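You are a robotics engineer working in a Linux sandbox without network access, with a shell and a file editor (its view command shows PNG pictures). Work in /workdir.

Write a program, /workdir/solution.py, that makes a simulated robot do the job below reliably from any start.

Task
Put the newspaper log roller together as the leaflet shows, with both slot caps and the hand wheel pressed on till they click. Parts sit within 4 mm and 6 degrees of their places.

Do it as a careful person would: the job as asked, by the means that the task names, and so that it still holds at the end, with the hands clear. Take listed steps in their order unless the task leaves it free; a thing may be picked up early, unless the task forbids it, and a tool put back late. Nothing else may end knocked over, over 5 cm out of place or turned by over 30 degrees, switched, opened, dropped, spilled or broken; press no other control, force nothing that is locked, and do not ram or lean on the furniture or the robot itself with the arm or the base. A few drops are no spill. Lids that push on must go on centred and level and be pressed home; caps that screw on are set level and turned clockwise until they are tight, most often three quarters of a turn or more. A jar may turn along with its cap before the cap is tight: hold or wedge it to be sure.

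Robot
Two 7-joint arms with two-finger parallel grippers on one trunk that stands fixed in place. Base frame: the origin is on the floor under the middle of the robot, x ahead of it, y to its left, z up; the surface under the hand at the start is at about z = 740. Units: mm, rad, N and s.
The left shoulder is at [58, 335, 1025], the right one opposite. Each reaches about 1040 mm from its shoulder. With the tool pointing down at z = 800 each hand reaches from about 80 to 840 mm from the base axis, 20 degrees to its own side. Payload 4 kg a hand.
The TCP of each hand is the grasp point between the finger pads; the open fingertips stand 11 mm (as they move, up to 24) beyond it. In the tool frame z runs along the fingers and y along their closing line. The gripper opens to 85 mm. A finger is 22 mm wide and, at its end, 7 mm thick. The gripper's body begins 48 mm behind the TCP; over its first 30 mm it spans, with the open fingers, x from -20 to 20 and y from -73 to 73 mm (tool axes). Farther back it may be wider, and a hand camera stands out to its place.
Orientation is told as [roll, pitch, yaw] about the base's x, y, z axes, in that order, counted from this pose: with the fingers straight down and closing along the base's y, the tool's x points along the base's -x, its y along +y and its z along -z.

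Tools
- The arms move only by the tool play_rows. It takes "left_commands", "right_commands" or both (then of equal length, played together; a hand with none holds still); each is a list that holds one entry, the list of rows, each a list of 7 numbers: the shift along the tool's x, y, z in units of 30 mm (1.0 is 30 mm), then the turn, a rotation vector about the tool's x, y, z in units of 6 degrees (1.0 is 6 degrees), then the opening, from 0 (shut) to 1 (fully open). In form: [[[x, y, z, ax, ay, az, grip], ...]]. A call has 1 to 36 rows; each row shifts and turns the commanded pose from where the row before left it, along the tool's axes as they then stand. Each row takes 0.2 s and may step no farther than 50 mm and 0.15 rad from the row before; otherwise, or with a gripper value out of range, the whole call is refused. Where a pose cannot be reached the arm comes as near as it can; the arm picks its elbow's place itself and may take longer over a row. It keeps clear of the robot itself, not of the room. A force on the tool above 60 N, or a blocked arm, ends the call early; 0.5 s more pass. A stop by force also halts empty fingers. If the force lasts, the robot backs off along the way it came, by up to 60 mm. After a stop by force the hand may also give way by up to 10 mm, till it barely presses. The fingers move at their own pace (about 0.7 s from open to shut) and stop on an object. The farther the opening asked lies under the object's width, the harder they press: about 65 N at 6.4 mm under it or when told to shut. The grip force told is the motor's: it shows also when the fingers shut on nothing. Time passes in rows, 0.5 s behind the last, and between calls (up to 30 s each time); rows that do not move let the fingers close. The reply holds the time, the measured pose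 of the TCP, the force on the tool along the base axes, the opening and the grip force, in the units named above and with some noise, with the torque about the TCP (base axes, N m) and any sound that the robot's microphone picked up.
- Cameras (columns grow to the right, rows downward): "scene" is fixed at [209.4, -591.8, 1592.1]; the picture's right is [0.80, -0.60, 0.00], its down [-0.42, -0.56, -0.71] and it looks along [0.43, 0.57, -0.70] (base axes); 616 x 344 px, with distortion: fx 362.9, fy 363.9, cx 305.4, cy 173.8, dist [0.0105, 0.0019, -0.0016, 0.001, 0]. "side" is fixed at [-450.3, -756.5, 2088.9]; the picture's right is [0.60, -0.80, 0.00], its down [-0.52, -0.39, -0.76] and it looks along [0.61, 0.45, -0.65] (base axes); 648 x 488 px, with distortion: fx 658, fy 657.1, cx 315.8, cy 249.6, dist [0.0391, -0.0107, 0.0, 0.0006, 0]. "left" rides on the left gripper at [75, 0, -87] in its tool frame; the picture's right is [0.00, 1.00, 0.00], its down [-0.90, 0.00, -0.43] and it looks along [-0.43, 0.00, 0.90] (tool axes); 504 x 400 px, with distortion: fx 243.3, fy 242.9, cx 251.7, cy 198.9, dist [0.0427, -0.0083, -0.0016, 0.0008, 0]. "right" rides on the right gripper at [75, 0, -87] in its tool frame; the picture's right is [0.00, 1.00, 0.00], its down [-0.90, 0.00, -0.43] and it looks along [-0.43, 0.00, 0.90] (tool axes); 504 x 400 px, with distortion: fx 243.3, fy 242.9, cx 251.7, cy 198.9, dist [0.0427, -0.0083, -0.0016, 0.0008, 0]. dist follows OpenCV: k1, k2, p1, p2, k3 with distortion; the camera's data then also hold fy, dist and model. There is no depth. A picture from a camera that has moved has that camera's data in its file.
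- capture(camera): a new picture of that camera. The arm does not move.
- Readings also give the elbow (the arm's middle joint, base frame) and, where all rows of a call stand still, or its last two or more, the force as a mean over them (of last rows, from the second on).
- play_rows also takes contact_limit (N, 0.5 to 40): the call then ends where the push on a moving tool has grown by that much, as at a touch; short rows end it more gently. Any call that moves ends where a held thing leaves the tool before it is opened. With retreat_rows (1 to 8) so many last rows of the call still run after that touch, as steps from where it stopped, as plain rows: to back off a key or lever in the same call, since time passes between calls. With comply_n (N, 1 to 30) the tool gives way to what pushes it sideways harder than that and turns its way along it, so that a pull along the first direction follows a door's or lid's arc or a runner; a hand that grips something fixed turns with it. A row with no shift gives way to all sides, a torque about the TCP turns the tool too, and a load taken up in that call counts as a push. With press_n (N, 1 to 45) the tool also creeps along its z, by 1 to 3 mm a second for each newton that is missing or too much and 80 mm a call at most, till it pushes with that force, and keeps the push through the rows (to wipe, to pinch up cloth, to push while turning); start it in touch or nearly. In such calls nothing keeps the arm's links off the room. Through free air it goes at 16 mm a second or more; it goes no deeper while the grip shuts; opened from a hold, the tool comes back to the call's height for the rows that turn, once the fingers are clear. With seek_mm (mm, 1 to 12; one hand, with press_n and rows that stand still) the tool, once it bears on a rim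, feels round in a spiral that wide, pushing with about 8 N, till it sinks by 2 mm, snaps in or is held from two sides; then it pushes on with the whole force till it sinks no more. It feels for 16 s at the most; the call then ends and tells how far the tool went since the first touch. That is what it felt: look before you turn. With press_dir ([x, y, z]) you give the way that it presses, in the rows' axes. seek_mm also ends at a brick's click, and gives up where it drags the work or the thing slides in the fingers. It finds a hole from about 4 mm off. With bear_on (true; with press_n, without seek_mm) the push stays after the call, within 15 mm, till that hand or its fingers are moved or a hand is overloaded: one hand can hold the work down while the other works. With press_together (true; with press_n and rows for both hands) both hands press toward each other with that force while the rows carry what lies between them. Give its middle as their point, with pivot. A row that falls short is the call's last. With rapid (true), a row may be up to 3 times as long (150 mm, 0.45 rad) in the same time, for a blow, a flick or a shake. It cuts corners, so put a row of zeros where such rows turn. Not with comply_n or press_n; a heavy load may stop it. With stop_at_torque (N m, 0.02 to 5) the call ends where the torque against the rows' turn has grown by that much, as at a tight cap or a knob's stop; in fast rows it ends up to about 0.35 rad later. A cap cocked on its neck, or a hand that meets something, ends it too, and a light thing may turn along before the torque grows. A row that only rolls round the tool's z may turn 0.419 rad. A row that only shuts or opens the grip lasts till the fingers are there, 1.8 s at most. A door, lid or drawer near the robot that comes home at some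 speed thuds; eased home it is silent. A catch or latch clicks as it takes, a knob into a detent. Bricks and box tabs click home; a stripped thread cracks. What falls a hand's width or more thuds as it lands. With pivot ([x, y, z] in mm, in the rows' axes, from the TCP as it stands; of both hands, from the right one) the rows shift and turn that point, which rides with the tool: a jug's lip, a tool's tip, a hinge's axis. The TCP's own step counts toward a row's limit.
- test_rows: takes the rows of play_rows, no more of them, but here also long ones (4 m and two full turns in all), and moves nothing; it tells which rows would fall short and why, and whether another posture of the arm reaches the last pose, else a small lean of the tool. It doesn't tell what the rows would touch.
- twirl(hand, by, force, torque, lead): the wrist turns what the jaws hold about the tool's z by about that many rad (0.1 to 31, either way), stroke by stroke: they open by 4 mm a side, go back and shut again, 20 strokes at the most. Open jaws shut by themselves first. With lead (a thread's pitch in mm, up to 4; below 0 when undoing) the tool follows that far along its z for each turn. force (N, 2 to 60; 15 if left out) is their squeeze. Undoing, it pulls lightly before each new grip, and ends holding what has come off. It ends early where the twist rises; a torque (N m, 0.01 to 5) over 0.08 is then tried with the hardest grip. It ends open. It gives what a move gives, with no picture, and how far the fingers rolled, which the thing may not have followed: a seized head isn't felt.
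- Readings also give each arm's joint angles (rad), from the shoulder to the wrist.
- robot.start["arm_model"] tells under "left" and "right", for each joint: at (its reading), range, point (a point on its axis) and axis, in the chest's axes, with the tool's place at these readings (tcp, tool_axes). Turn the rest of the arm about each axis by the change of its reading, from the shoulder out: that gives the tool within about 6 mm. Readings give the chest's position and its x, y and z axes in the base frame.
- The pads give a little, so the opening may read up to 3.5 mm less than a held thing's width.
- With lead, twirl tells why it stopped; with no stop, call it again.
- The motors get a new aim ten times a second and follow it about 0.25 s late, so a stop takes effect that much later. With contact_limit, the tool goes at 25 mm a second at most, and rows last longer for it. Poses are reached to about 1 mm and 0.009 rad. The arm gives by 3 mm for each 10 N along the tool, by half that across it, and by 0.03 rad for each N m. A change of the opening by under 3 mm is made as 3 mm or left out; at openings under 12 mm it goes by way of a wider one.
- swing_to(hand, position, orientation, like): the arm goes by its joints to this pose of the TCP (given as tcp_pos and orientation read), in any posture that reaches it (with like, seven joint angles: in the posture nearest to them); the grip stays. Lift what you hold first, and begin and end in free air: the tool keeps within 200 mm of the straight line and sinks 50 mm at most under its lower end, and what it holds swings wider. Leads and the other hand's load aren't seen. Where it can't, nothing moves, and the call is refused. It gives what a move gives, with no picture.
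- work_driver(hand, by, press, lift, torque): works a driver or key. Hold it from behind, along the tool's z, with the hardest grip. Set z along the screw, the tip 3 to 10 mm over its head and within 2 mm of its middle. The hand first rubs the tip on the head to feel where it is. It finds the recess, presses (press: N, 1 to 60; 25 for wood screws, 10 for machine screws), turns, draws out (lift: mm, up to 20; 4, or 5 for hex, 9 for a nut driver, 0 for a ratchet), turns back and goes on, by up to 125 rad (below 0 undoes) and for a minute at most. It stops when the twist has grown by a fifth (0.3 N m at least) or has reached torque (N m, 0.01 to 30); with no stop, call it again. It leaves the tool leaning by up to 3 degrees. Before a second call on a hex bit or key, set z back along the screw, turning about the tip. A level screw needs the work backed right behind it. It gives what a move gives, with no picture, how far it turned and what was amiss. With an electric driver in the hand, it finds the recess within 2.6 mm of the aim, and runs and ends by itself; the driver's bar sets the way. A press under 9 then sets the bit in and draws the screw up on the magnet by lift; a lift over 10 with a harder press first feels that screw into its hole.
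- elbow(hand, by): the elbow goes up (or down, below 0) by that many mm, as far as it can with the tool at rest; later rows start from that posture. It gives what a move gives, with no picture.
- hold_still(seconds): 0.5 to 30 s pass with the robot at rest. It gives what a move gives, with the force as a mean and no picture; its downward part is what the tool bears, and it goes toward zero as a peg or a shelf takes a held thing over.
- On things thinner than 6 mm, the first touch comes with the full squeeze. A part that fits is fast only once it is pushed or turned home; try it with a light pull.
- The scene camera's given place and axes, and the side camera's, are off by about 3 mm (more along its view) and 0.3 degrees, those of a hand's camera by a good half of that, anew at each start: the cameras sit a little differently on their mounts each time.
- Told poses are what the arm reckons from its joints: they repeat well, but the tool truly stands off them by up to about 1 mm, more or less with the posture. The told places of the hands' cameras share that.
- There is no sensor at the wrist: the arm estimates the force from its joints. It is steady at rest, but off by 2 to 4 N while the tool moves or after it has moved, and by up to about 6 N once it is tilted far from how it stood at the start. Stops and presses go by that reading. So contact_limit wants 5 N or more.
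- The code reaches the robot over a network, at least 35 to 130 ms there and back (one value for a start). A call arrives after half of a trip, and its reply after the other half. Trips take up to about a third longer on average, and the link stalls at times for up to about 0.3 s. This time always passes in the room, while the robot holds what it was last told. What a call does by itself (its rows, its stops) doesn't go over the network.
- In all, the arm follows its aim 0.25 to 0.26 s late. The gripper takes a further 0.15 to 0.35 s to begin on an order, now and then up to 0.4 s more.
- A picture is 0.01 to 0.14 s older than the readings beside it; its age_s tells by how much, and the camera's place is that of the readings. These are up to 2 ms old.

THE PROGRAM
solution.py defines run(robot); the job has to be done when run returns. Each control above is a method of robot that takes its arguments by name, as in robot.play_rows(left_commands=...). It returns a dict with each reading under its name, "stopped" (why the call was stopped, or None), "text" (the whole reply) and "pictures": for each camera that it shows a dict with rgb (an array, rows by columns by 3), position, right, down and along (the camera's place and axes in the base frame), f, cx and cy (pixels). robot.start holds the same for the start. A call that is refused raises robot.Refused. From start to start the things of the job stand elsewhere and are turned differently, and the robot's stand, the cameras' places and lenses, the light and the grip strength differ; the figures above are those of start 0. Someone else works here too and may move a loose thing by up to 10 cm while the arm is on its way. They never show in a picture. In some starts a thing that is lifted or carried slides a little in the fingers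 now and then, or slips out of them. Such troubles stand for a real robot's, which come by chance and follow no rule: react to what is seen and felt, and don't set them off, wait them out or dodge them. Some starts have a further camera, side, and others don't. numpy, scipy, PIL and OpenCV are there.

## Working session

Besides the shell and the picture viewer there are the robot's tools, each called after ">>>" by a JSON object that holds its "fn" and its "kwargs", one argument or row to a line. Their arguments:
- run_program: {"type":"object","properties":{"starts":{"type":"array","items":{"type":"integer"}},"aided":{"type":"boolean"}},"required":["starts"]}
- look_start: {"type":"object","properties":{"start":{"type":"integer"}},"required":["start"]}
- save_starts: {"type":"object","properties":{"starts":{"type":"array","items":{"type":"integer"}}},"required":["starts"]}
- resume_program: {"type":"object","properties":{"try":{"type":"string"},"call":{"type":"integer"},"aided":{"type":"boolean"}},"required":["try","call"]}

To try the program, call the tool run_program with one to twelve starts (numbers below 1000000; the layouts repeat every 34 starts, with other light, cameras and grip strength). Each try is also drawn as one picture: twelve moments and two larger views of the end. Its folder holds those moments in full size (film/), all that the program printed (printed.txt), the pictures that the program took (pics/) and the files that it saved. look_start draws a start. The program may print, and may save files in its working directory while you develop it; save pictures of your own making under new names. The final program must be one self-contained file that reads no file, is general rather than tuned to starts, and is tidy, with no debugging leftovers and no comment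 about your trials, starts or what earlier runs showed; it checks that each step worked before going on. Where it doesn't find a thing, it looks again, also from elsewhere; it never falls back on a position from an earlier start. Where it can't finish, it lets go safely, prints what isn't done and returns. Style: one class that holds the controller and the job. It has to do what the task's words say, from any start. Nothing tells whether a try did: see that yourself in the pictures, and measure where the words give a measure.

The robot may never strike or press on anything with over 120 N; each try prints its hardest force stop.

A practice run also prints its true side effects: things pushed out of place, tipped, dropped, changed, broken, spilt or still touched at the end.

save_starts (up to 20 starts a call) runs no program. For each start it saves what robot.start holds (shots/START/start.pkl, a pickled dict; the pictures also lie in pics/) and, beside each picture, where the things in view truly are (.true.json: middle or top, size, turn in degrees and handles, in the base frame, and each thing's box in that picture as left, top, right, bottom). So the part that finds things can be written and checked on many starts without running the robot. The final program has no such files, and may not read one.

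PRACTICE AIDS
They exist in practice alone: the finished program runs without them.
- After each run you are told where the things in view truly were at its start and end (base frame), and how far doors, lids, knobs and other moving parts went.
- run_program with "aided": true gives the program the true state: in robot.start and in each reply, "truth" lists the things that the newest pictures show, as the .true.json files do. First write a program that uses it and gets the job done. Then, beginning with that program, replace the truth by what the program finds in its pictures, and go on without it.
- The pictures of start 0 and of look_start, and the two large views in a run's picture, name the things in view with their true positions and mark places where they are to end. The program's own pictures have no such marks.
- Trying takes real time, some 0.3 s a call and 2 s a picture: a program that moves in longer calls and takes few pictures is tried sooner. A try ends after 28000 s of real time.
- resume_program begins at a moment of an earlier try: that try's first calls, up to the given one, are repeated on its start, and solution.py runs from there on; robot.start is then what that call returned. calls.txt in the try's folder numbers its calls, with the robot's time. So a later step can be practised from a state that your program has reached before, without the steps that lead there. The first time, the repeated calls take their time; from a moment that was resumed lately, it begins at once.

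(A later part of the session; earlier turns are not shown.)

```bash
cd /workdir; cat src/e_job.py
```

```text
# The controller and the job

# Where each hand's camera looks over the table: its place, its yaw and its outward tilt in degrees.
SURVEY = dict(right=[(600, -280, 1150, 180, 12), (770, -300, 1150, 180, 15), (690, -60, 1180, 180, 40),
                     (650, 0, 1150, 180, 12), (650, -20, 1040, 250, 12)],
              left=[(560, 430, 1150, 180, 12), (770, 430, 1150, 180, 18), (740, 170, 1150, 180, 28),
                    (570, 110, 1150, 180, 12), (650, 100, 1040, 110, 12)])
SURVEY_SHIFTS = [(0, 0, 0), (-70, 40, 20), (-30, -50, 30)]
PARKED = dict(left=hand_pose(330, 480, 1060, 3.5), right=hand_pose(330, -480, 1060, 2.8))


class Assembler:
    """Drives the two arms, keeps a model of the table, and works through the leaflet."""

    def __init__(self, robot):
        self.robot, self.state = robot, robot.start
        self.shoulders = {hand: np.array([58, side * 335, 1025.0]) for hand, side in zip(HANDS, (1, -1))}
        self.aims = {hand: self.tool(hand) for hand in HANDS}
        self.openings = dict.fromkeys(HANDS, OPEN)
        self.mounts = dict.fromkeys(HANDS, SAME)
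        self.survey_shifts = cycle(SURVEY_SHIFTS)
        self.grasps = {step.kind.name: [grasps(step.kind, hold) for hold in step.kind.grips] for step in STEPS}
        self.machine, self.scenery, self.loose = [], [], []
        self.fallen = {}
        self.hand = self.held = None
        self.clicked = False

    # Moving

    def tool(self, hand=None):
        hand = hand or self.hand
        T = pose(self.state[f'{hand}_tcp_pos'])
        T[:3, :3] = Rotation.from_euler('xyz', self.state[f'{hand}_orientation']).as_matrix()
        return T @ DOWN

    def reading(self, name):
        return self.state[f'{self.hand}_{name}']

    def play(self, changes, **options):
        """Plays these changes of the tool's pose as rows; returns why they were stopped, if they were."""
        rows = [[*(T[:3, 3] / 30).tolist(), *(turn_of(T) / np.radians(6)).tolist(), self.openings[self.hand] / OPEN]
                for T in changes]
        for first in range(0, len(rows), 36):
            self.state = self.robot.play_rows(**{f'{self.hand}_commands': [rows[first:first + 36]]}, **options)
            self.clicked |= any(word in str(self.state.get('heard')) for word in ('snap', 'click'))
            if self.state['stopped']:
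                break
        return self.state['stopped']

    def move(self, *targets, step=40, **options):
        """Moves the tool through these poses; returns why it was stopped, if it was."""
        start = self.aims[self.hand]
        poses = [start, *path(self.shoulders[self.hand], [start, *targets], step)]
        stopped = self.play([inv(a) @ b for a, b in zip(poses, poses[1:])], **options)
        self.aims[self.hand] = self.tool() if stopped else targets[-1]
        return stopped

    def go(self, *targets, **options):
        """Moves through free air, and makes sure that the hand has arrived with its load."""
        distance = apart(self.aims[self.hand], targets[-1])[0]
        stopped = self.move(*targets, **options)
        miss = apart(self.tool(), targets[-1])[0]
        if distance > 40 or miss > 1.5:
            self.aims[self.hand] = self.tool()
        self.check_load()
        if stopped or miss > 20:
            raise RuntimeError(f'the {self.hand} hand did not arrive ({stopped})')

    def jaws(self, opening):
        self.openings[self.hand] = min(opening, OPEN)
        self.play([SAME, SAME])

    def holding(self):
        return abs(self.reading('grip_width') - self.held.hold.width) < 4 and self.reading('grip_force') > 8

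    def check_load(self):
        if self.held and not self.holding():
            raise RuntimeError(f'the {self.held.kind.name} has left the fingers')

    def things(self, but=None):
        loose = [part for part in self.loose if part is not but]
        return self.machine + self.scenery + loose + rests_of(loose)

    def travel(self, target):
        """Goes to this pose, or as far above it as clears everything. A load is carried low."""
        shoulder, start, things = self.shoulders[self.hand], self.aims[self.hand], self.things()
        points = hand_points(round(self.reading('grip_width')))
        route, level = [start, *path(shoulder, [start, target], 25)], max(start[2, 3], target[2, 3])
        if self.held:
            load = carry(self.held.in_hand, self.held.shape.points[::3])
            route = route_for(shoulder, start, target, load[::4], things)
            points, level = np.vstack([points, load]), min(start[2, 3], target[2, 3])

        def at(T, height):
            return within_reach(shoulder, shifted(T, UP * (height - T[2, 3])))

        def clear_height(T, lowest):
            for height in np.arange(lowest, TABLE + 600, 10):
                if reaches(shoulder, tool := at(T, height)) and clearance(points, [tool], things) > 24:
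                    return height
            return lowest

        levels = [start[2, 3], *[level] * (len(route) - 2), target[2, 3]]
        heights = np.array([clear_height(T, lowest) for T, lowest in zip(route, levels)])
        if self.held:
            heights[-1] = levels[-1]
        rows_apart = np.abs(np.subtract.outer(*[np.arange(len(route))] * 2))
        smooth = (heights - (25 if self.held else 0) * np.maximum(rows_apart - 1, 0)).max(1)
        self.go(*(at(T, height) for T, height in zip(route, smooth)), at(target, heights[-1]))

    def unwind(self):
        """Turns both wrists away from the ends of their travel."""
        for self.hand, side in (('right', 1), ('left', -1)):
            self.play([pose(turn=UP * side * self.reading('joint angles')[6] / 16)] * 8)
            self.aims[self.hand] = self.tool()

    def use(self, hand):
        """Makes this hand the working one, after the other has gone out of the way."""
        if self.hand not in (None, hand):
            self.travel(PARKED[self.hand])
        self.hand = hand

    # Looking

    def look(self):
        picture = self.robot.capture(camera=self.hand)['pictures'][self.hand]
        return view_of(picture, self.hand, self.tool(), self.reading('grip_width'), self.mounts[self.hand])

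    def close_up(self, spot, yaw, distance):
        self.travel(within_reach(self.shoulders[self.hand], hand_pose(*spot, yaw)) @ pose((distance / 5, 0, -distance)))
        return self.look()

    def survey(self):
        """Pictures of the whole table from both hands, each time from other places."""
        views, shift = [], next(self.survey_shifts)
        for hand in ('right', 'left'):
            self.use(hand)
            for *place, yaw, tilt in SURVEY[hand]:
                T = turned(2, yaw) @ turned(1, tilt) @ DOWN
                T = shifted(T, np.add(place, shift) - carry(T, CAMERA))
                (self.travel if self.machine else self.go)(T)
                views.append(self.look())
        return views

    def take_stock(self):
        """Finds the base, the leaflet's stand and the parts, and calibrates the cameras."""
        self.unwind()
        for _ in SURVEY_SHIFTS:
            views = self.survey()
            if base := find(BASE, views, []):
                self.mounts = calibrate(views, base)
                self.machine = [base]
                self.scenery = list(filter(None, [find(LEAFLET, views, self.machine)]))
                return self.find_parts(views)
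        raise RuntimeError('the base is not to be seen')

    def find_parts(self, views):
        """Makes sure of the parts that are not yet on the machine, and looks for those that are missing."""
        self.loose = list(filter(None, [seen_again(part, views, self.things(but=part)) for part in self.loose]))
        wanted = [step.kind for step in STEPS[len(self.machine) - 1:]]
        for kind in (TROUGH, CHEEK, WHEEL, ROLLER, SPINDLE, BOARD, CAP):
            for _ in range(sum(k is kind for k in wanted) - sum(part.kind is kind for part in self.loose)):
                hints = [thing_at(kind, roller.T @ pose((x, 0, -5)) @ twin, kind.lies[0]) for roller in self.loose
                         if kind is SPINDLE and roller.kind is ROLLER for x in (-56, 56) for twin in HALF_TURN]
                found = None if kind.name in self.fallen else find(kind, views, self.things(), hints)
                self.loose += filter(None, [found or self.find_fallen(kind, views)])
        print('found', [(t.kind.name[-5:], t.T[:3, 3].round().tolist(), t.way and [w is t.way for w in t.kind.lies].index(True), round(float(t.score), 2)) for t in self.loose]) #dbg

    def find_fallen(self, kind, views):
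        """Finds a part that may lie anyhow, and looks at it closely from four sides."""
        things = self.things()

        def search(pictures, hints):
            best = find(kind, pictures, things, hints, kind.lies)
            return best if best and best.score > 0.6 else better(best, hunt(kind, pictures, things))

        part = search(views, [thing_at(kind, T, way) for T, way in self.fallen.get(kind.name, [])])
        if part is None:
            return None
        middle = carry(part.T, kind.shape.centre)
        self.use(min(HANDS, key=lambda hand: norm(middle - self.shoulders[hand])))
        self.loose.append(part)
        yaw = arm_state(self.shoulders[self.hand], pose(middle) @ DOWN)[1]
        close = [self.close_up(middle, yaw + twist, 60 + kind.shape.radius) for twist in (-2.3, -0.8, 0.8, 2.3)]
        self.loose.pop()
        return right_way_up(search(close, [thing_at(kind, part.T, part.way)]) or part, close)

    def remeasure(self, part, views):
        """Measures a loose part afresh; tells whether a plan made for it still holds."""
        seen = seen_again(part, views, self.things(but=part))
        if seen is None or evidence(seen, views[-1:], self.things(but=part) + rests_of([seen])).score < FAINT:
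            raise RuntimeError(f'the {part.kind.name} is no longer where it was')
        print('   seen', round(seen.score, 2), round(evidence(seen, views[-1:], self.things(but=part) + rests_of([seen])).score, 2), np.round(mismatch(part.kind, seen.T, part.T), 1), end='') #dbg
        off, part.T = apart(seen.T, part.T), seen.T
        return np.less(off, 8).all()

    def measure_load(self):
        """Measures the held part in the fingers; returns the shift of the machine that this picture shows."""
        view, held, others = self.look(), self.held, self.scenery + self.loose
        seen = in_fingers(view, held, others)
        held.in_hand = inv(self.tool()) @ seen.T
        base = as_seen(view, self.machine, others + [seen])[0].T
        slide = held.in_hand @ inv(held.gripped[0]) #dbg
        print('\n   load', slide[:3, 3].round(1), np.degrees(turn_of(slide)).round(1), round(seen.score, 2), 'drift', (base - self.machine[0].T)[:3, 3].round(1), end='') #dbg
        return base @ inv(self.machine[0].T)

    def sits_right(self, part):
        """Looks whether the part that was put on the machine last lies where it belongs."""
        view, others = self.close_up(part.T[:3, 3], stance(self.shoulders[self.hand], self.tool())[3], 90), self.scenery + self.loose
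        *_, seen = machine = as_seen(view, self.machine, others)
        wanted = seen.T
        fit([(view, seen)], [freedom([seen], None, 2, 2)], machine + others, 6)
        print('   sits', np.round(mismatch(part.kind, seen.T, wanted), 1), round(evidence(seen, [view], machine + others).score, 2), round(evidence(seen, [view], machine + others).seen, 2)) #dbg
        return in_place(seen, wanted) and evidence(seen, [view], machine + others).score > SURE

    # Picking and placing

    def plan_for(self, parts, goal, openings):
        options = [plan for part in parts for plan in plans(self.shoulders, self.grasps[part.kind.name], part, goal)]
        return easiest(options, self.things(), openings)

    def stopovers(self, part):
        """The ways to set a part down on a free spot of the table that both it and the machine are near to."""
        spots = box(range(380, 640, 20), range(-500, 520, 20), (TABLE + 4,))
        room = np.minimum(gap(walls_of(self.things(but=part)), spots) - part.shape.radius, 90)
        spot = spots[np.argmax(room - norm(spots - part.T[:3, 3], axis=1) / 8)] - UP * 4
        for way, yaw in product([way for way in part.kind.lies if not way.rest], range(0, 360, 30)):
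            yield goal_for(part.kind, pose(spot) @ turned(2, yaw) @ way.T, depth=10, lie=way)

    def choose(self, goal):
        """The easiest plan that brings a part to this goal, or else to a stopover where it can be gripped anew."""
        parts = [part for part in self.loose if part.kind is goal.kind]
        if not parts:
            raise RuntimeError(f'the {goal.kind.name} is not to be seen')
        if goal.kind.name in self.fallen:
            parts = [part for part in parts if part.way is not goal.kind.lies[0]][:1] or parts
        options, openings = [], {}
        if plan := self.plan_for(parts, goal, openings):
            return plan
        for stopover in self.stopovers(parts[0]):
            if first := self.plan_for(parts[:1], stopover, openings):
                second = self.plan_for([thing_at(goal.kind, stopover.T, stopover.lie)], goal, openings)
                options.append((first.cost + (second.cost if second else 50 + apart(stopover.lie.T, SAME)[1]), first))
        if not options:
            raise RuntimeError(f'there is no way to take the {goal.kind.name} up')
        return min(options, key=lambda option: option[0])[1]

    def pick(self, plan):
        """Takes the part up; returns False if it turns out to lie otherwise than planned for."""
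        part = plan.part
        print('\n ', round(self.state['t']), part.kind.name, plan.hand, round(plan.cost, 1), plan.hold.width, plan.opening, plan.grasp[:3, 3].round(0), plan.grasp[:3, 2].round(2), len(plan.gripped), 'STOPOVER' * bool(plan.goal.lie)) #dbg
        self.use(plan.hand)
        self.travel(shifted(part.T @ plan.take, UP * 70))
        self.jaws(plan.opening)
        views = [self.look()]
        if not self.remeasure(part, views):
            return False
        self.go(shifted(part.T @ plan.take, UP * 25), part.T @ plan.take, step=10, contact_limit=12)
        if not self.remeasure(part, views + [self.look()]):
            self.draw_off()
            return False
        self.go(part.T @ plan.take, step=5)
        self.jaws(plan.hold.shut)
        self.loose = [thing for thing in self.loose if thing is not part]
        self.scenery += rests_of([part])
        self.held = Data(kind=part.kind, shape=part.shape, hold=plan.hold, gripped=plan.gripped, in_hand=plan.gripped[0],
                         doubtful=not part.way, origin=self.aims[self.hand], spots=[(part.T, part.way), (plan.goal.T, plan.goal.lie)])
        self.check_load()
        self.go(shifted(self.aims[self.hand], UP * 25), step=9)
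        return True

    def line_up(self, plan):
        """Brings the held part before its goal; returns the tool's pose with the part at home."""
        goal, drift = plan.goal, SAME
        before = -goal.way * (goal.depth + 7)

        def home():
            return drift @ goal.T @ plan.twin @ inv(self.held.in_hand)

        self.travel(shifted(home(), before + UP * 25))
        drift = self.measure_load()
        self.go(shifted(home(), before), step=10)
        for _ in range(3):
            drift = self.measure_load()
            off = apart(self.tool(), shifted(home(), before))
            self.go(shifted(home(), before), step=10)
            if np.less(off, (1.5, 1)).all():
                break
        return home()

    def insert(self, goal, home):
        """Puts the held part in by feel: till it touches, under a light push, then searching. Tells whether it is in."""
        way = goal.way

        def inside():
            return (home - self.tool())[:3, 3] @ way - goal.let_go < min((goal.depth - goal.let_go) / 2, 7)

        self.move(shifted(home, way * (-goal.let_go or 10)), step=3, contact_limit=8)
        print('\n   inserted', bool(self.state['stopped']), (self.tool() - home)[:3, 3].round(1), self.reading('wrist_force'), self.state.get('heard')) #dbg
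        for rows, search in ((6, {}), (2, dict(seek_mm=4))):
            self.check_load()
            if not inside() and not goal.lie:
                stopped = self.play([SAME] * rows, press_n=10, press_dir=(home[:3, :3].T @ way).tolist(), **search)
                self.aims[self.hand] = shifted(self.tool(), way * (0 if stopped else 5))
                print('   sought' if search else '   pushed', (self.tool() - home)[:3, 3].round(1), self.reading('wrist_force'), self.state.get('heard'), (self.state['stopped'] or '')[30:70]) #dbg
        self.check_load()
        return inside() or bool(goal.lie)

    def press_home(self, way):
        """Presses the held part on, a little harder each time; tells whether it has clicked."""
        for lead, force in ((0, 22), (0, 31), (0, 40), (8, 40)):
            if not self.clicked:
                if lead:
                    self.move(shifted(self.aims[self.hand], way * lead), step=3)
                self.move(shifted(self.aims[self.hand], way * 52), step=1.5, contact_limit=force)
                print('   pressed', force, self.tool()[:3, 3].round(1), self.reading('wrist_force'), self.state.get('heard'), bool(self.state['stopped'])) #dbg
        return self.clicked

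    def straighten(self, goal, home):
        """Draws back what the pressing has pushed aside: the cheeks have some play in their sockets."""
        def beyond():
            return (self.tool() - home)[:3, 3] @ goal.way

        self.move(shifted(home, goal.way * min(beyond(), -goal.let_go or np.inf)), step=3)
        for _ in range(5 if goal.kind is WHEEL else 0):
            print('   beyond', round(beyond(), 1), self.reading('wrist_force')) #dbg
            if beyond() < 0.7:
                break
            self.move(shifted(self.aims[self.hand], -goal.way * np.clip(beyond(), 1.5, 3)), step=1.5)
        print('   eased', (self.tool() - home)[:3, 3].round(1), self.reading('wrist_force')) #dbg

    def place(self, plan):
        goal, self.clicked = plan.goal, False
        for _ in range(3):
            home = self.line_up(plan)
            if self.insert(goal, home) and (not goal.click or self.press_home(goal.way)):
                break
            self.go(shifted(self.tool(), -goal.way * (goal.depth + 12)), step=5)
            self.held.doubtful = True
        else:
            raise RuntimeError(f'the {goal.kind.name} does not go home')
        if goal.click or goal.let_go:
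            self.straighten(goal, home)
        part = thing_at(goal.kind, goal.T, goal.lie)
        (self.loose if goal.lie else self.machine).append(part)
        self.release()
        if not (goal.lie or goal.click or self.sits_right(part)):
            self.machine.pop()
            self.fallen[goal.kind.name] = [(goal.T, None)]
            raise RuntimeError(f'the {goal.kind.name} does not sit right')

    def draw_off(self):
        """Lifts the hand clear of what lies between its fingers, and opens them wide."""
        for rise, step in ((25, 9), (45, 40)):
            if self.aims[self.hand][2, 3] < TABLE + 250:
                self.go(within_reach(self.shoulders[self.hand], shifted(self.aims[self.hand], UP * rise)), step=step)
        self.jaws(OPEN)

    def release(self):
        self.jaws(self.reading('grip_width') + 5)
        self.held = None
        self.draw_off()

    def let_go(self):
        """Frees the hand; what it still holds goes back to where it was taken from."""
        held = self.held
        if held:
            self.fallen[held.kind.name] = held.spots
            if self.holding():
                self.travel(shifted(held.origin, UP * 35))
                self.move(shifted(held.origin, UP * 20), shifted(held.origin, UP * -3), step=4, contact_limit=8)
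        self.release()

    def recover(self, goal):
        """Lets go and looks where everything is now. A part may have dropped right into its place."""
        self.let_go()
        self.find_parts(self.survey())
        for part in self.loose:
            if part.kind is goal.kind and not goal.click and in_place(part, goal.T):
                self.loose = [thing for thing in self.loose if thing is not part]
                self.machine.append(thing_at(goal.kind, goal.T))

    def fit_part(self, step):
        """Brings a part to its place, and starts afresh from a new look whenever something goes wrong."""
        base, done, lost = self.machine[0].T, len(self.machine), False
        goal = Data(**{**vars(step), 'T': base @ step.T, 'way': base[:3, :3] @ step.way})
        for _ in range(16):
            try:
                if lost:
                    self.recover(goal)
                    lost = False
                elif self.pick(plan := self.choose(goal)):
                    self.place(plan)
            except RuntimeError as trouble:
                print(f'{trouble}; looking again')
                print(' TROUBLE', self.state['t'], self.state['stopped'], self.state.get('heard'), self.reading('grip_width'), len(self.robot.log)) #dbg
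                lost = True
            if len(self.machine) > done:
                return
        raise RuntimeError(f'the {step.kind.name} could not be fitted')

    def stand_down(self):
        """Leaves both hands empty and clear of everything."""
        try:
            self.let_go()
            self.travel(PARKED[self.hand])
        except (RuntimeError, self.robot.Refused):
            self.jaws(OPEN)
            self.move(shifted(self.tool(), UP * 100), contact_limit=20)

    def run(self):
        try:
            self.take_stock()
            for step in STEPS:
                self.fit_part(step)
            print('The log roller is put together.')
        except Exception as trouble:
            import traceback; print(' ' + traceback.format_exc()) #dbg
            left = [step.kind.name for step in STEPS[max(len(self.machine) - 1, 0):]]
            print(f'Stopped: {trouble}. Not fitted: {", ".join(left)}.')
        self.let_go() #dbg
        for x, y, yaw, tilt in ((-60, 0, 180, 20), (-20, -100, 180, 15), (-20, 100, 180, 15), (0, -150, 270, 5)): #dbg
            T = turned(2, yaw) @ turned(1, tilt) @ DOWN #dbg
            self.travel(within_reach(self.shoulders[self.hand], shifted(T, self.machine[0].T[:3, 3] + (x, y, 310) - carry(T, CAMERA)))) #dbg
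            self.look() #dbg
        self.stand_down()


def run(robot):
    Assembler(robot).run()
```

```bash
cd /workdir; cat src/c_vision.py
```

```text
# Seeing

FAINT, LIKELY, SURE = 0.18, 0.3, 0.45
FLIPS = [SAME] + [turned(axis, 180) for axis in range(3)]


def colours_of(image):
    """The picture scaled to the table's white, and a mask for each colour of the things."""
    logs = np.log(image + 5)
    tint = logs[..., :2] - logs[..., 1:]
    light = image.mean(2)
    plain = (light > 0.7 * np.percentile(light, 90)) & (np.abs(tint[..., 0] - np.median(tint[light > np.percentile(light, 85)][:, 0])) < 0.05)
    image = image / np.median(image[plain], axis=0)
    logs = np.log(image + 0.02)
    red, yellow, light = logs[..., 0] - logs[..., 1], logs[..., 1] - logs[..., 2], image.mean(2)
    grey = (np.abs(red) < 0.09) & (np.abs(yellow) < 0.16)
    around = cv2.medianBlur(np.clip(150 * light, 0, 255).astype(np.uint8), 61) / 150
    return image * 200, dict(
        blue=(yellow < -0.14) & (red < -0.06),
        green=(red < -0.09) & (yellow > 0.08),
        yellow=(yellow > 0.68) & (red > 0.05),
        wood=(red > 0.09) & (yellow > 0.2) & (yellow < 0.7),
        dark=(light < 0.5) & (np.abs(red) < 0.13) & (np.abs(yellow) < 0.2),
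        brass=(red > 0.06) & (yellow > 0.2),
        steel=grey & (light > 0.3),
        shine=grey & (light > 0.3) & (np.abs(light - np.maximum(around, 0.8)) > 0.12),
        print=light < 0.6,
        white=grey & (light > 0.8))


def view_of(picture, hand, tool, opening, mount):
    """A hand camera's picture with all that is needed to measure in it."""
    T = np.eye(4)
    T[:3] = np.column_stack([picture[key] for key in ('right', 'down', 'along', 'position')])
    T[:3, :3] = Rotation.from_matrix(T[:3, :3]).as_matrix()
    image, colours = colours_of(cv2.GaussianBlur(picture['rgb'].astype(np.float32), (0, 0), 0.7))
    nearness = {name: cv2.dilate(np.float32(0.3 + 0.7 * mask), np.ones((5, 5))) for name, mask in colours.items()}
    return Data(T=T @ mount, image=image, colours=colours, nearness=nearness, size=np.array(image.shape[1::-1]),
                focus=np.array([picture['f'], picture.get('fy', picture['f'])]),
                centre=np.array([picture['cx'], picture['cy']]), lens=picture.get('dist', np.zeros(5)),
                hand=hand, opening=opening, gripper=Data(shape=gripper_shape(round(opening)), T=tool))


def project(view, points):
    local = (points - view.T[:3, 3]) @ view.T[:3, :3]
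    x, y = np.clip(local[:, :2] / np.maximum(local[:, 2:], 1e-3), -1.6, 1.6).T
    k1, k2, p1, p2, k3 = view.lens
    r2 = x * x + y * y
    scale = 1 + r2 * (k1 + r2 * (k2 + r2 * k3))
    return np.c_[x * scale + 2 * p1 * x * y + p2 * (r2 + 2 * x * x),
                 y * scale + 2 * p2 * x * y + p1 * (r2 + 2 * y * y)] * view.focus + view.centre


def sample(image, pixels):
    return cv2.remap(image, pixels.astype(np.float32), None, cv2.INTER_LINEAR, borderMode=cv2.BORDER_REPLICATE)


def rays(view, pixels):
    bent = (np.asarray(pixels) - view.centre) / view.focus
    local = np.c_[bent / (1 + view.lens[0] * (bent * bent).sum(1, keepdims=True)), np.ones(len(bent))]
    return local @ view.T[:3, :3].T / norm(local, axis=1, keepdims=True)


def on_level(view, pixel, z):
    """Where the ray of this pixel meets the level z."""
    ray = rays(view, [pixel])[0]
    return view.T[:3, 3] + ray * (z - view.T[2, 3]) / min(ray[2], -0.05)


def in_sight(view, points, others):
    """The indices of the points that lie in the picture, with none of these things before them."""
    pixels = project(view, points)
    index = np.flatnonzero(((pixels > 3) & (pixels < view.size - 4)).all(1))
    if not len(index):
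        return index
    eye, middle = view.T[:3, 3], points[index].mean(0)
    spread, way = norm(points[index] - middle, axis=1).max(), middle - eye
    near = [view.gripper] if view.gripper else []
    for thing in others:
        offset = carry(thing.T, thing.shape.centre) - eye
        if norm(offset - way * np.clip(offset @ way / (way @ way), 0, 1)) < spread + thing.shape.radius:
            near.append(thing)
    return index[~hidden(walls_of(near), points[index], eye, 0.8)] if near else index


def edges_in_sight(view, thing, others, outline_only=False):
    """The edge samples that the camera should see: points, directions and weights."""
    model = thing.shape
    eye = carry(inv(thing.T), view.T[:3, 3])
    first, second = (((eye - model.points) * normal).sum(1) > 0 for normal in model.normals)
    index = np.flatnonzero(np.where(model.smooth | outline_only, first ^ second, first | second))
    index = index[in_sight(view, carry(thing.T, model.points[index]), [t for t in others if t is not thing])]
    index = index[~hidden(model.walls, model.points[index], eye, -0.02)]
    return carry(thing.T, model.points[index]), model.along[index] @ thing.T[:3, :3].T, model.weight[index]


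def across_edges(view, colour, points, along, reach):
    """The picture on a line across each edge sample, and how likely each step of it is an edge of this colour."""
    pixels = project(view, points)
    tangent = project(view, points + 0.2 * along) - pixels
    tangent /= norm(tangent, axis=1, keepdims=True) + 1e-9
    normal = tangent[:, ::-1] * [1, -1]
    steps = np.arange(-reach - 1, reach + 1.01, 0.5)
    line = pixels[:, None] + steps[:, None] * normal[:, None]
    profile = sum(sample(view.image, line + side * tangent[:, None]) for side in (-1.2, 0, 1.2)) / 3
    slope = norm(profile[:, 2:] - profile[:, :-2], axis=2)
    peaks = (slope[:, 1:-1] >= slope[:, :-2]) & (slope[:, 1:-1] > slope[:, 2:])
    return Data(pixels=pixels, normal=normal, steps=steps[2:-2], profile=profile, slope=slope,
                likely=peaks * sample(view.nearness[colour], line[:, 2:-2]))


def find_edges(view, colour, points, along, reach):
    """For each edge sample: its pixel and normal, the offset to the nearest clear edge, and its strength."""
    line, rows = across_edges(view, colour, points, along, reach), np.arange(len(points))
    merit = line.likely * np.minimum(line.slope[:, 1:-1], 25) * np.exp(-0.5 * (line.steps / (0.6 * reach)) ** 2)
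    best = merit.argmax(1)
    before, top, after = (line.slope[rows, best + k] for k in range(3))
    offset = line.steps[best] + 0.25 * (before - after) / np.minimum(before - 2 * top + after, -1e-6)
    # Blur shifts an edge toward its darker side.
    ends = [line.profile[rows, np.clip(best + k, 0, len(line.steps) + 3)].mean(1) + 1 for k in (-2, 6)]
    offset += 0.3 * np.log(ends[1] / ends[0])
    return line.pixels, line.normal, offset * (merit.max(1) > 0), np.minimum(top, 12.5) * line.likely[rows, best]


def freedom(members, frame, mm, degrees):
    """Lets these things or views move together, by about so much along and round a frame's axes.

    Without a frame each moves in its own axes.
    """
    return Data(members=[(m, SAME if frame is None else inv(m.T) @ frame) for m in members], moved=np.zeros(6),
                sigma=np.r_[np.broadcast_to(mm, 3), np.radians(np.broadcast_to(degrees, 3))] + 1e-6)


def lying(thing, mm=20, degrees=15):
    """The freedom of a thing that lies on the table, or else anyhow."""
    if not thing.way:
        return freedom([thing], None, np.minimum(mm, 10), min(degrees, 8))
    upright = np.abs(thing.way.T[2, :3]).round()
    return freedom([thing], None, mm * (1 - upright), degrees * upright)


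def leverage(view, thing, points, normal, free):
    """By how many pixels each edge sample moves along its normal with each of this freedom's six motions."""
    pixels, rows = project(view, points), np.zeros((len(points), 6))
    slope = np.column_stack([((project(view, points + step) - pixels) * normal).sum(1) / 0.01 for step in 0.01 * np.eye(3)])
    for member, local in free.members:
        if member is thing or member is view:
            frame = member.T @ local
            effect = np.c_[slope @ frame[:3, :3], np.cross(points - frame[:3, 3], slope) @ frame[:3, :3]]
            rows += effect if member is thing else -effect
    return rows


def displace(free, change):
    free.moved += change
    for member, local in free.members:
        member.T = member.T @ local @ pose(change[:3], change[3:]) @ inv(local)


def fit(pairs, freedoms, others, doubt):
    """Moves things and views, off by up to doubt mm, till each pair of a view and a thing agrees in its edges."""
    sigma = np.concatenate([f.sigma for f in freedoms])
    for span in np.geomspace(doubt, 0.7, 3 + int(2 * np.log(doubt))):
        matrix, vector = np.diag(1 / sigma ** 2), -np.concatenate([f.moved for f in freedoms]) / sigma ** 2
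        for view, thing in pairs:
            points, along, weight = edges_in_sight(view, thing, others)
            if len(points) < 3:
                continue
            reach = max(1.5, span * view.focus[0] / norm(points.mean(0) - view.T[:3, 3]))
            _, normal, offset, strength = find_edges(view, thing.kind.colour, points, along, reach)
            weight = weight * np.clip((strength - 2.5) / 10, 0, 1) / (1 + (offset / (0.3 * reach)) ** 2) ** 2
            rows = np.hstack([leverage(view, thing, points, normal, free) for free in freedoms])
            matrix += rows.T @ (rows * weight[:, None])
            vector += rows.T @ (weight * offset)
        for free, change in zip(freedoms, np.linalg.solve(matrix, vector).reshape(-1, 6)):
            displace(free, change)


def locate(pairs, free, others):
    """Fits things whose edges may be mistaken for their neighbours, starting from the best of thousands of moves."""
    lines = []
    for view, thing in pairs:
        points, along, weight = edges_in_sight(view, thing, others)
        if len(points) >= 3:
            line = across_edges(view, thing.kind.colour, points, along, 30)
            clear = weight[:, None] * line.likely * np.clip((line.slope[:, 1:-1] - 2.5) / 10, 0, 1)
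            clear = np.max([np.roll(clear, k, axis=1) * (1 - abs(k) / 4) for k in range(-3, 4)], axis=0)
            lines.append((clear, 2 * leverage(view, thing, points, line.normal, free) * free.sigma))

    def ranked(moves):
        merit = -(moves ** 2).sum(1)
        for clear, lever in lines:
            columns = np.clip(np.rint(moves @ lever.T + clear.shape[1] // 2), 0, clear.shape[1] - 1).astype(int)
            merit += clear[np.arange(len(clear)), columns].sum(1)
        return moves[np.argsort(-merit)]

    rng = np.random.default_rng(0)
    moves = rng.normal(0, 1.2, (1500, 6))
    for _ in range(6):
        moves = np.repeat(ranked(moves)[:15], 30, axis=0)
        moves += rng.normal(0, 1.5, moves.shape) * rng.random((len(moves), 1)) * (rng.random(moves.shape) < 0.3)
    displace(free, ranked(moves)[0] * free.sigma)
    fit(pairs, [free], others, 1.2)


def coloured(view, colour, points, others):
    """For those of the points that are in sight: whether the picture has this colour there."""
    columns, rows = project(view, points[in_sight(view, points, others)]).round().astype(int).T
    return view.colours[colour][rows, columns]


def evidence(thing, views, others):
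    """How much of the thing these views show, and the shares of its colour and outline found there."""
    others = [t for t in others if t is not thing]
    colour, collar, outline, found = [], [], np.zeros(3), np.zeros(3)
    for view in views:
        shown = coloured(view, thing.kind.colour, carry(thing.T, thing.shape.core), others)
        if len(shown) < 5:
            continue
        colour += list(shown)
        if thing.kind is SPINDLE and len(shown := coloured(view, 'brass', carry(thing.T, COLLAR), others)):
            collar.append(shown.any())
        points, along, weight = edges_in_sight(view, thing, others, outline_only=True)
        if len(points):
            slack = max(1, 0.7 * view.focus[0] / norm(points.mean(0) - view.T[:3, 3]))
            _, _, offset, strength = find_edges(view, thing.kind.colour, points, along, 2.5 * slack)
            direction = np.abs(along @ thing.T[:3, :3]).argmax(1)
            outline += np.bincount(direction, weight, 3)
            found += np.bincount(direction, weight * np.clip((strength - 2.5) / 4, 0, 1)
                                 * np.clip(2 - np.abs(offset) / slack, 0, 1), 3)
    share = sum(colour) / max(len(colour), 1) * (0.5 + 0.5 * np.mean(collar) if collar else 1)
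    edges = (found / np.sqrt(outline + 1)).sum() / max((outline / np.sqrt(outline + 1)).sum(), 1)
    return Data(seen=len(colour) / len(thing.shape.core), colour=share, edges=edges, score=share * edges)


def silhouette(view, solids, T, origin=(0, 0), size=None):
    canvas = np.zeros(tuple(view.size if size is None else size)[::-1], np.uint8)
    for solid in solids:
        corners = ((project(view, carry(T, solid)) - origin) * 16).astype(np.int32)
        cv2.fillConvexPoly(canvas, cv2.convexHull(corners), 1, cv2.LINE_8, 4)
    return canvas


def patches_of(view, kind):
    """Where the table shows the colour by which this kind of thing stands out."""
    mask = view.colours['shine' if kind is SPINDLE else kind.colour]
    white = cv2.findNonZero(cv2.erode(view.colours['white'].astype(np.uint8), np.ones((7, 7))))
    if white is None:
        return mask
    return mask & (cv2.fillConvexPoly(np.zeros(mask.shape, np.uint8), cv2.convexHull(white), 1) > 0)


def colour_map(view, kind, others):
    """+1 where the picture has this kind's colour, -1 where not, and 0 where a known thing is."""
    known = silhouette(view, view.gripper.shape.solids, view.gripper.T)
    for thing in others:
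        known |= silhouette(view, thing.shape.solids, thing.T)
    return (2 * patches_of(view, kind).astype(np.float32) - 1) * (cv2.dilate(known, np.ones((5, 5))) == 0)


def template(view, model, T):
    """Weights that add up to 1 on a colour map that shows the model alone, and their top left pixel."""
    pixels = project(view, carry(T, np.vstack(model.body)))
    origin = np.floor(pixels.min(0)).astype(int) - 5
    inside = silhouette(view, model.body, T, origin, np.ceil(pixels.max(0)).astype(int) + 6 - origin)
    border = cv2.dilate(inside, np.ones((9, 9), np.uint8)) - inside
    return (0.65 * inside / max(inside.sum(), 1) - 0.35 * border / max(border.sum(), 1)).astype(np.float32), origin


def guesses(kind, lies, view, others):
    """Rough poses in which a thing of this kind, in one of these lies, would explain a patch of its colour."""
    signs = colour_map(view, kind, others)
    patches = cv2.morphologyEx((signs > 0).astype(np.uint8), cv2.MORPH_OPEN, np.ones((3, 3)))
    _, _, stats, middles = cv2.connectedComponentsWithStats(cv2.dilate(patches, np.ones((3, 3))))
    margin = 400
    signs = np.pad(signs, margin)
    step = np.clip(30 * np.median(kind.shape.extent) / kind.shape.extent.max(), 4, 12)
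    both_ways = any(apart(twin, HALF_TURN[1])[1] < 1 for twin in kind.twins)
    result = []
    for (left, top, width, height, area), middle in zip(stats[1:], middles[1:]):
        for way in lies:
            spot = on_level(view, middle, TABLE + carry(way.T, kind.shape.centre)[2])
            if not all(low < c < high for c, (low, high) in zip(spot, TABLE_AREA)):
                continue
            for yaw in np.arange(0, 180 if both_ways and abs(way.T[2, 2]) > 0.5 else 360, step):
                T = turned(2, yaw) @ way.T
                T[:3, 3] = spot - T[:3, :3] @ kind.shape.centre
                weights, origin = template(view, kind.shape, T)
                if area < 0.15 * (weights > 0).sum() or max(weights.shape) > margin:
                    break
                slack = np.minimum(np.abs([width, height] - np.array(weights.shape[::-1])) // 2 + 12, 100)
                x, y = np.maximum(origin - slack + margin, 0)
                window = signs[y:y + weights.shape[0] + 2 * slack[1], x:x + weights.shape[1] + 2 * slack[0]]
                _, score, _, at = cv2.minMaxLoc(cv2.matchTemplate(window, weights, cv2.TM_CCORR))
                if score > 0.3:
                    pixel = project(view, spot[None])[0] + np.add(at, (x, y)) - margin - origin
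                    T[:3, 3] += on_level(view, pixel, spot[2]) - spot
                    result.append(thing_at(kind, T, way, score))
    return result


def mismatch(kind, A, B):
    """The distance and the least angle between two poses of a thing, counting its look-alike attitudes."""
    relative = A[:3, :3].T @ B[:3, :3]
    best = max(np.trace(relative @ twin[:3, :3]) for twin in kind.twins)
    return norm(A[:3, 3] - B[:3, 3]), np.degrees(np.arccos(np.clip((best - 1) / 2, -1, 1)))


def in_place(part, T):
    return np.less(mismatch(part.kind, part.T, T), (3.3, 5)).all()


def best_of(rough, views, others, tries=12):
    """Fits the most likely of these rough poses and returns the one with the best evidence, or None."""
    tried, best = [], None
    for guess in sorted(rough, key=lambda g: -g.score):
        kind = guess.kind
        if any(way is guess.way and np.less(mismatch(kind, T, guess.T), (7, 10)).all() for way, T in tried):
            continue
        tried.append((guess.way, guess.T))
        fit([(view, guess) for view in views], [lying(guess)], others + rests_of([guess]), 10)
        proof = evidence(guess, views, others + rests_of([guess]))
        guess.score = proof.score * proof.seen / (proof.seen + 0.2) * (1 if guess.way is kind.lies[0] else 0.85)
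        if best is None or guess.score > best.score:
            best = guess
        if len(tried) == tries or best.score > 0.78:
            break
    return best


def seen_again(part, views, others):
    """The part as these views show it, if it lies about where it did; else None."""
    slides = (0, 16, -16) if part.kind in (SPINDLE, ROLLER) else [0]
    seen = best_of([thing_at(part.kind, part.T @ pose((0, y, 0)), part.way) for y in slides], views, others)
    locate([(view, seen) for view in views], lying(seen, 1 + seen.shape.extent / 40, 0.7), others + rests_of([seen]))
    seen.score = evidence(seen, views, others + rests_of([seen])).score
    return seen if seen.score > SURE else None


def better(*things):
    return max(filter(None, things), key=lambda thing: thing.score, default=None)


def find(kind, views, others, hints=(), lies=None):
    """A thing of this kind that these views show on the table besides the known ones, or None."""
    lies = lies or [way for way in kind.lies if apart(way.T, SAME)[1] < 1]
    best = best_of(hints, views, others)
    if best is None or best.score < 0.7:
        rough = sorted((g for view in views for g in guesses(kind, lies, view, others)), key=lambda g: -g.score)[:150]
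        for guess in rough:
            core = carry(guess.T, kind.shape.core[:40])
            shown = np.concatenate([coloured(view, kind.colour, core, others) for view in views])
            guess.score *= (shown.sum() / (len(shown) + 1)) ** 2 * (1 if guess.way is kind.lies[0] else 0.8)
        best = better(best, best_of(rough, views, others))
    return best if best is not None and best.score > LIKELY else None


def clues(view, kind, others):
    """Where the picture has this kind's colour unexplained, and up to what height a thing may be hidden at each pixel."""
    alike = silhouette(view, view.gripper.shape.solids, view.gripper.T)
    cover = np.zeros(alike.shape, np.float32)
    for thing in others:
        same = thing.kind.colour == kind.colour or {thing.kind.colour, kind.colour} <= {'dark', 'steel', 'print'}
        for solid in thing.shape.solids:
            mask = silhouette(view, [solid], thing.T)
            cover = np.maximum(cover, mask * np.float32(carry(thing.T, solid)[:, 2].max()))
            if same or all(solid is not part for part in thing.shape.body):
                alike |= mask
    known = (cover > 0).astype(np.uint8)
    unsure = (cv2.dilate(alike, np.ones((5, 5))) > 0) | (cv2.dilate(known, np.ones((5, 5))) > known)
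    fresh = cv2.morphologyEx((patches_of(view, kind) & ~unsure).astype(np.uint8), cv2.MORPH_OPEN, np.ones((2, 2))) > 0
    cover[unsure | view.colours[kind.colour] & (kind is not SPINDLE)] = np.inf
    return Data(view=view, fresh=fresh, cover=cover)


def votes(clue, points):
    """+1 for the points that lie before a fresh patch, -1 for those that cannot be part of the thing, else 0."""
    pixels = project(clue.view, points)
    inside = ((pixels > 0) & (pixels < clue.view.size - 1)).all(1)
    columns, rows = (pixels * inside[:, None]).round().astype(int).T
    return inside * np.where(clue.fresh[rows, columns], 1.0, -1.0 * (points[:, 2] > clue.cover[rows, columns]))


def evolve(kind, marks, spot, others, rng):
    """Breeds poses near this spot, in any attitude, till they fill the fresh patches and nothing else."""
    model, eyes, ways = kind.shape, [], []
    for clue in marks:
        way = rays(clue.view, np.argwhere(clue.fresh)[:, ::-1])
        way = rng.permutation(way[norm(np.cross(way, spot - clue.view.T[:3, 3]), axis=1) < model.radius + 10])[:40]
        eyes, ways = eyes + [clue.view.T[:3, 3]] * len(way), ways + list(way)
    if not ways:
        return []
    eyes, ways, core = np.array(eyes), np.array(ways), model.core[:40] - model.centre
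    near = [t for t in others if gap(walls_of([t]), spot[None])[0] < model.radius + 10]

    def merit(places, turns):
        R = turns.as_matrix()
        points = (places[:, None] + core @ R.transpose(0, 2, 1)).reshape(-1, 3)
        filled = sum(votes(clue, points) for clue in marks) / len(marks)
        if near:
            filled -= 2 * (gap(walls_of(near), points) < -1)
        start, way = (eyes - places[:, None]) @ R, ways @ R + 1e-9
        crossings = np.array([(side * model.extent - start) / way for side in (-0.5, 0.5)])
        covered = (crossings.min(0).max(2) < crossings.max(0).min(2)).mean(1)
        sunk = np.maximum(TABLE - points[:, 2], 0)
        return (filled - sunk / 2).reshape(len(places), -1).mean(1) + covered

    count = 1500
    places = spot + rng.normal(0, 0.2 * model.radius, (count, 3))
    turns = (Rotation.from_rotvec(rng.normal(0, 0.25, (count, 3))) * Rotation.from_rotvec(UP * rng.uniform(0, 7, (count, 1)))
             * Rotation.from_matrix([kind.lies[k].T[:3, :3] for k in rng.integers(len(kind.lies), size=count)]))
    for spread in np.geomspace(0.25, 0.015, 14):
        parents = np.repeat(np.argsort(-merit(places, turns))[:25], 12)
        noise = rng.normal(0, spread, (2, len(parents), 3)) * (np.arange(len(parents)) % 12 > 0)[:, None]
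        places, turns = places[parents] + 0.5 * model.radius * noise[0], Rotation.from_rotvec(noise[1]) * turns[parents]
    T = pose(places[0], turns[0].as_rotvec())
    return [thing_at(kind, T @ flip @ pose(-model.centre)) for flip in FLIPS]


def hunt(kind, views, others):
    """The thing of this kind that best explains the fresh patches of its colour, however it lies; or None."""
    marks = [clues(view, kind, others) for view in views]
    grid = box(*(np.arange(low, high, 8) for low, high in TABLE_AREA), TABLE + np.arange(6, 150, 12))
    tally = sum(votes(clue, grid) for clue in marks)
    best, rng = None, np.random.default_rng(0)
    for _ in range(3):
        if tally.max() < 2 or best and best.score > 0.6:
            break
        around = norm(grid - grid[tally.argmax()], axis=1) < 2 * kind.shape.radius
        spot = grid[around & (tally >= 0.7 * tally.max())].mean(0)
        tally[around] = 0
        shown = [clue for clue in marks if len(in_sight(clue.view, spot[None], []))]
        best = better(best, best_of(evolve(kind, shown, spot, others, rng), [clue.view for clue in shown], others))
    return best if best is not None and best.score > LIKELY else None


def hollowness(cap, views):
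    """How much darker than its rim the middle of a cap's underside looks; a middling value if it is out of sight."""
    middle = box(np.linspace(-14, 14, 15), (-2.5, 0, 2.5), (-8,))
    border = box(np.linspace(-18, 18, 19), (-8.2, 8.2), (-8,))
    shades = []
    for view in views:
        way = view.T[:3, 3] - carry(cap.T, (0, 0, -8))
        if way @ cap.T[:3, 2] < -0.12 * norm(way) and len(in_sight(view, carry(cap.T, middle), [])) > 30:
            inner, outer = (np.median(sample(view.image, project(view, carry(cap.T, points))[None]))
                            for points in (middle, border))
            shades.append(1 - inner / max(outer, 1))
    return max(shades, default=0.45)


def right_way_up(part, views):
    """Settles where the open side of a cap or of the trough is, which their outlines do not tell."""
    over = thing_at(part.kind, part.T @ UPSIDE_DOWN, part.way)
    if part.kind is CAP and hollowness(over, views) > hollowness(part, views):
        return over
    return over if part.kind is TROUGH and part.T[2, 2] < 0 else part


def overlap(view, thing, others):
    """The share of the thing's outline that has its colour just inside and another just outside."""
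    points, along, weight = edges_in_sight(view, thing, others, outline_only=True)
    if not len(points):
        return 0
    pixels, normal, _, _ = find_edges(view, thing.kind.colour, points, along, 1.5)
    body = silhouette(view, thing.shape.body, thing.T)
    sides = [tuple(np.clip(pixels + side * normal, 0, view.size - 1).round().astype(int).T[::-1]) for side in (2, -2)]
    change = [np.subtract(*(mask[side].astype(int) for side in sides)) for mask in (body, view.colours[thing.kind.colour])]
    direction = np.abs(along @ thing.T[:3, :3]).argmax(1)
    found, outline = (np.bincount(direction, weight * share, 3) for share in (change[0] * change[1], np.abs(change[0])))
    return (found / np.sqrt(outline + 1)).sum() / max((outline / np.sqrt(outline + 1)).sum(), 1)


def in_fingers(view, held, others):
    """Where a held part is: it may have slid down between the pads, and be turned there if the grasp is in doubt."""
    tool, options = view.gripper.T, []
    for gripped, slide, turn in product(held.gripped, range(0, 25, 6), (0, -8, 8, -16, 16) if held.doubtful else [0]):
        part = thing_at(held.kind, shifted(tool @ turned(1, turn) @ gripped, -UP * slide))
        play = ((3, 0.3, 3), (0.3, 2.5, 0.3)) if held.doubtful else ((1.5, 0.3, 1.5), 0.3)
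        locate([(view, part)], freedom([part], tool, *play), others)
        part.score = evidence(part, [view], others).score
        options.append((part.score + overlap(view, part, others) - 0.015 * apart(part.T, tool @ gripped)[0], part))
    return max(options, key=lambda option: option[0])[1]


def as_seen(view, machine, others):
    """The things of the machine, moved together to where this view shows them."""
    machine = [Data(**vars(thing)) for thing in machine]
    together = freedom(machine, machine[0].T, (1.3, 1.3, 0.7), (0.05, 0.05, 0.2))
    locate([(view, thing) for thing in machine], together, machine + others)
    return machine


def calibrate(views, base):
    """Corrects these views for how each hand's camera sits on its mount, and returns the corrections."""
    pairs, freedoms, first = [], [lying(base)], {}
    for hand in HANDS:
        own = [view for view in views if view.hand == hand]
        bare = [Data(**{**vars(view), 'gripper': None}) for view in own]
        pads = [(copy, thing_at(Data(colour='white', shape=pad_shape(view.opening)), view.gripper.T))
                for view, copy in zip(own, bare)]
        both = pads + [(view, base) for view in own]
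        first[hand] = inv(bare[0].T), bare[0]
        shift, tilt = freedom(own + bare, None, (2.5, 2.5, 3.5), 0), freedom(own + bare, None, 0.7, 0.25)
        locate(pads, shift, [])
        locate(both, tilt, [])
        pairs += both
        freedoms += [shift, tilt] + [freedom([view], None, 0.4, 0.03) for view in own]
    fit(pairs, freedoms, [], 4)
    return {hand: back @ view.T for hand, (back, view) in first.items()}
```

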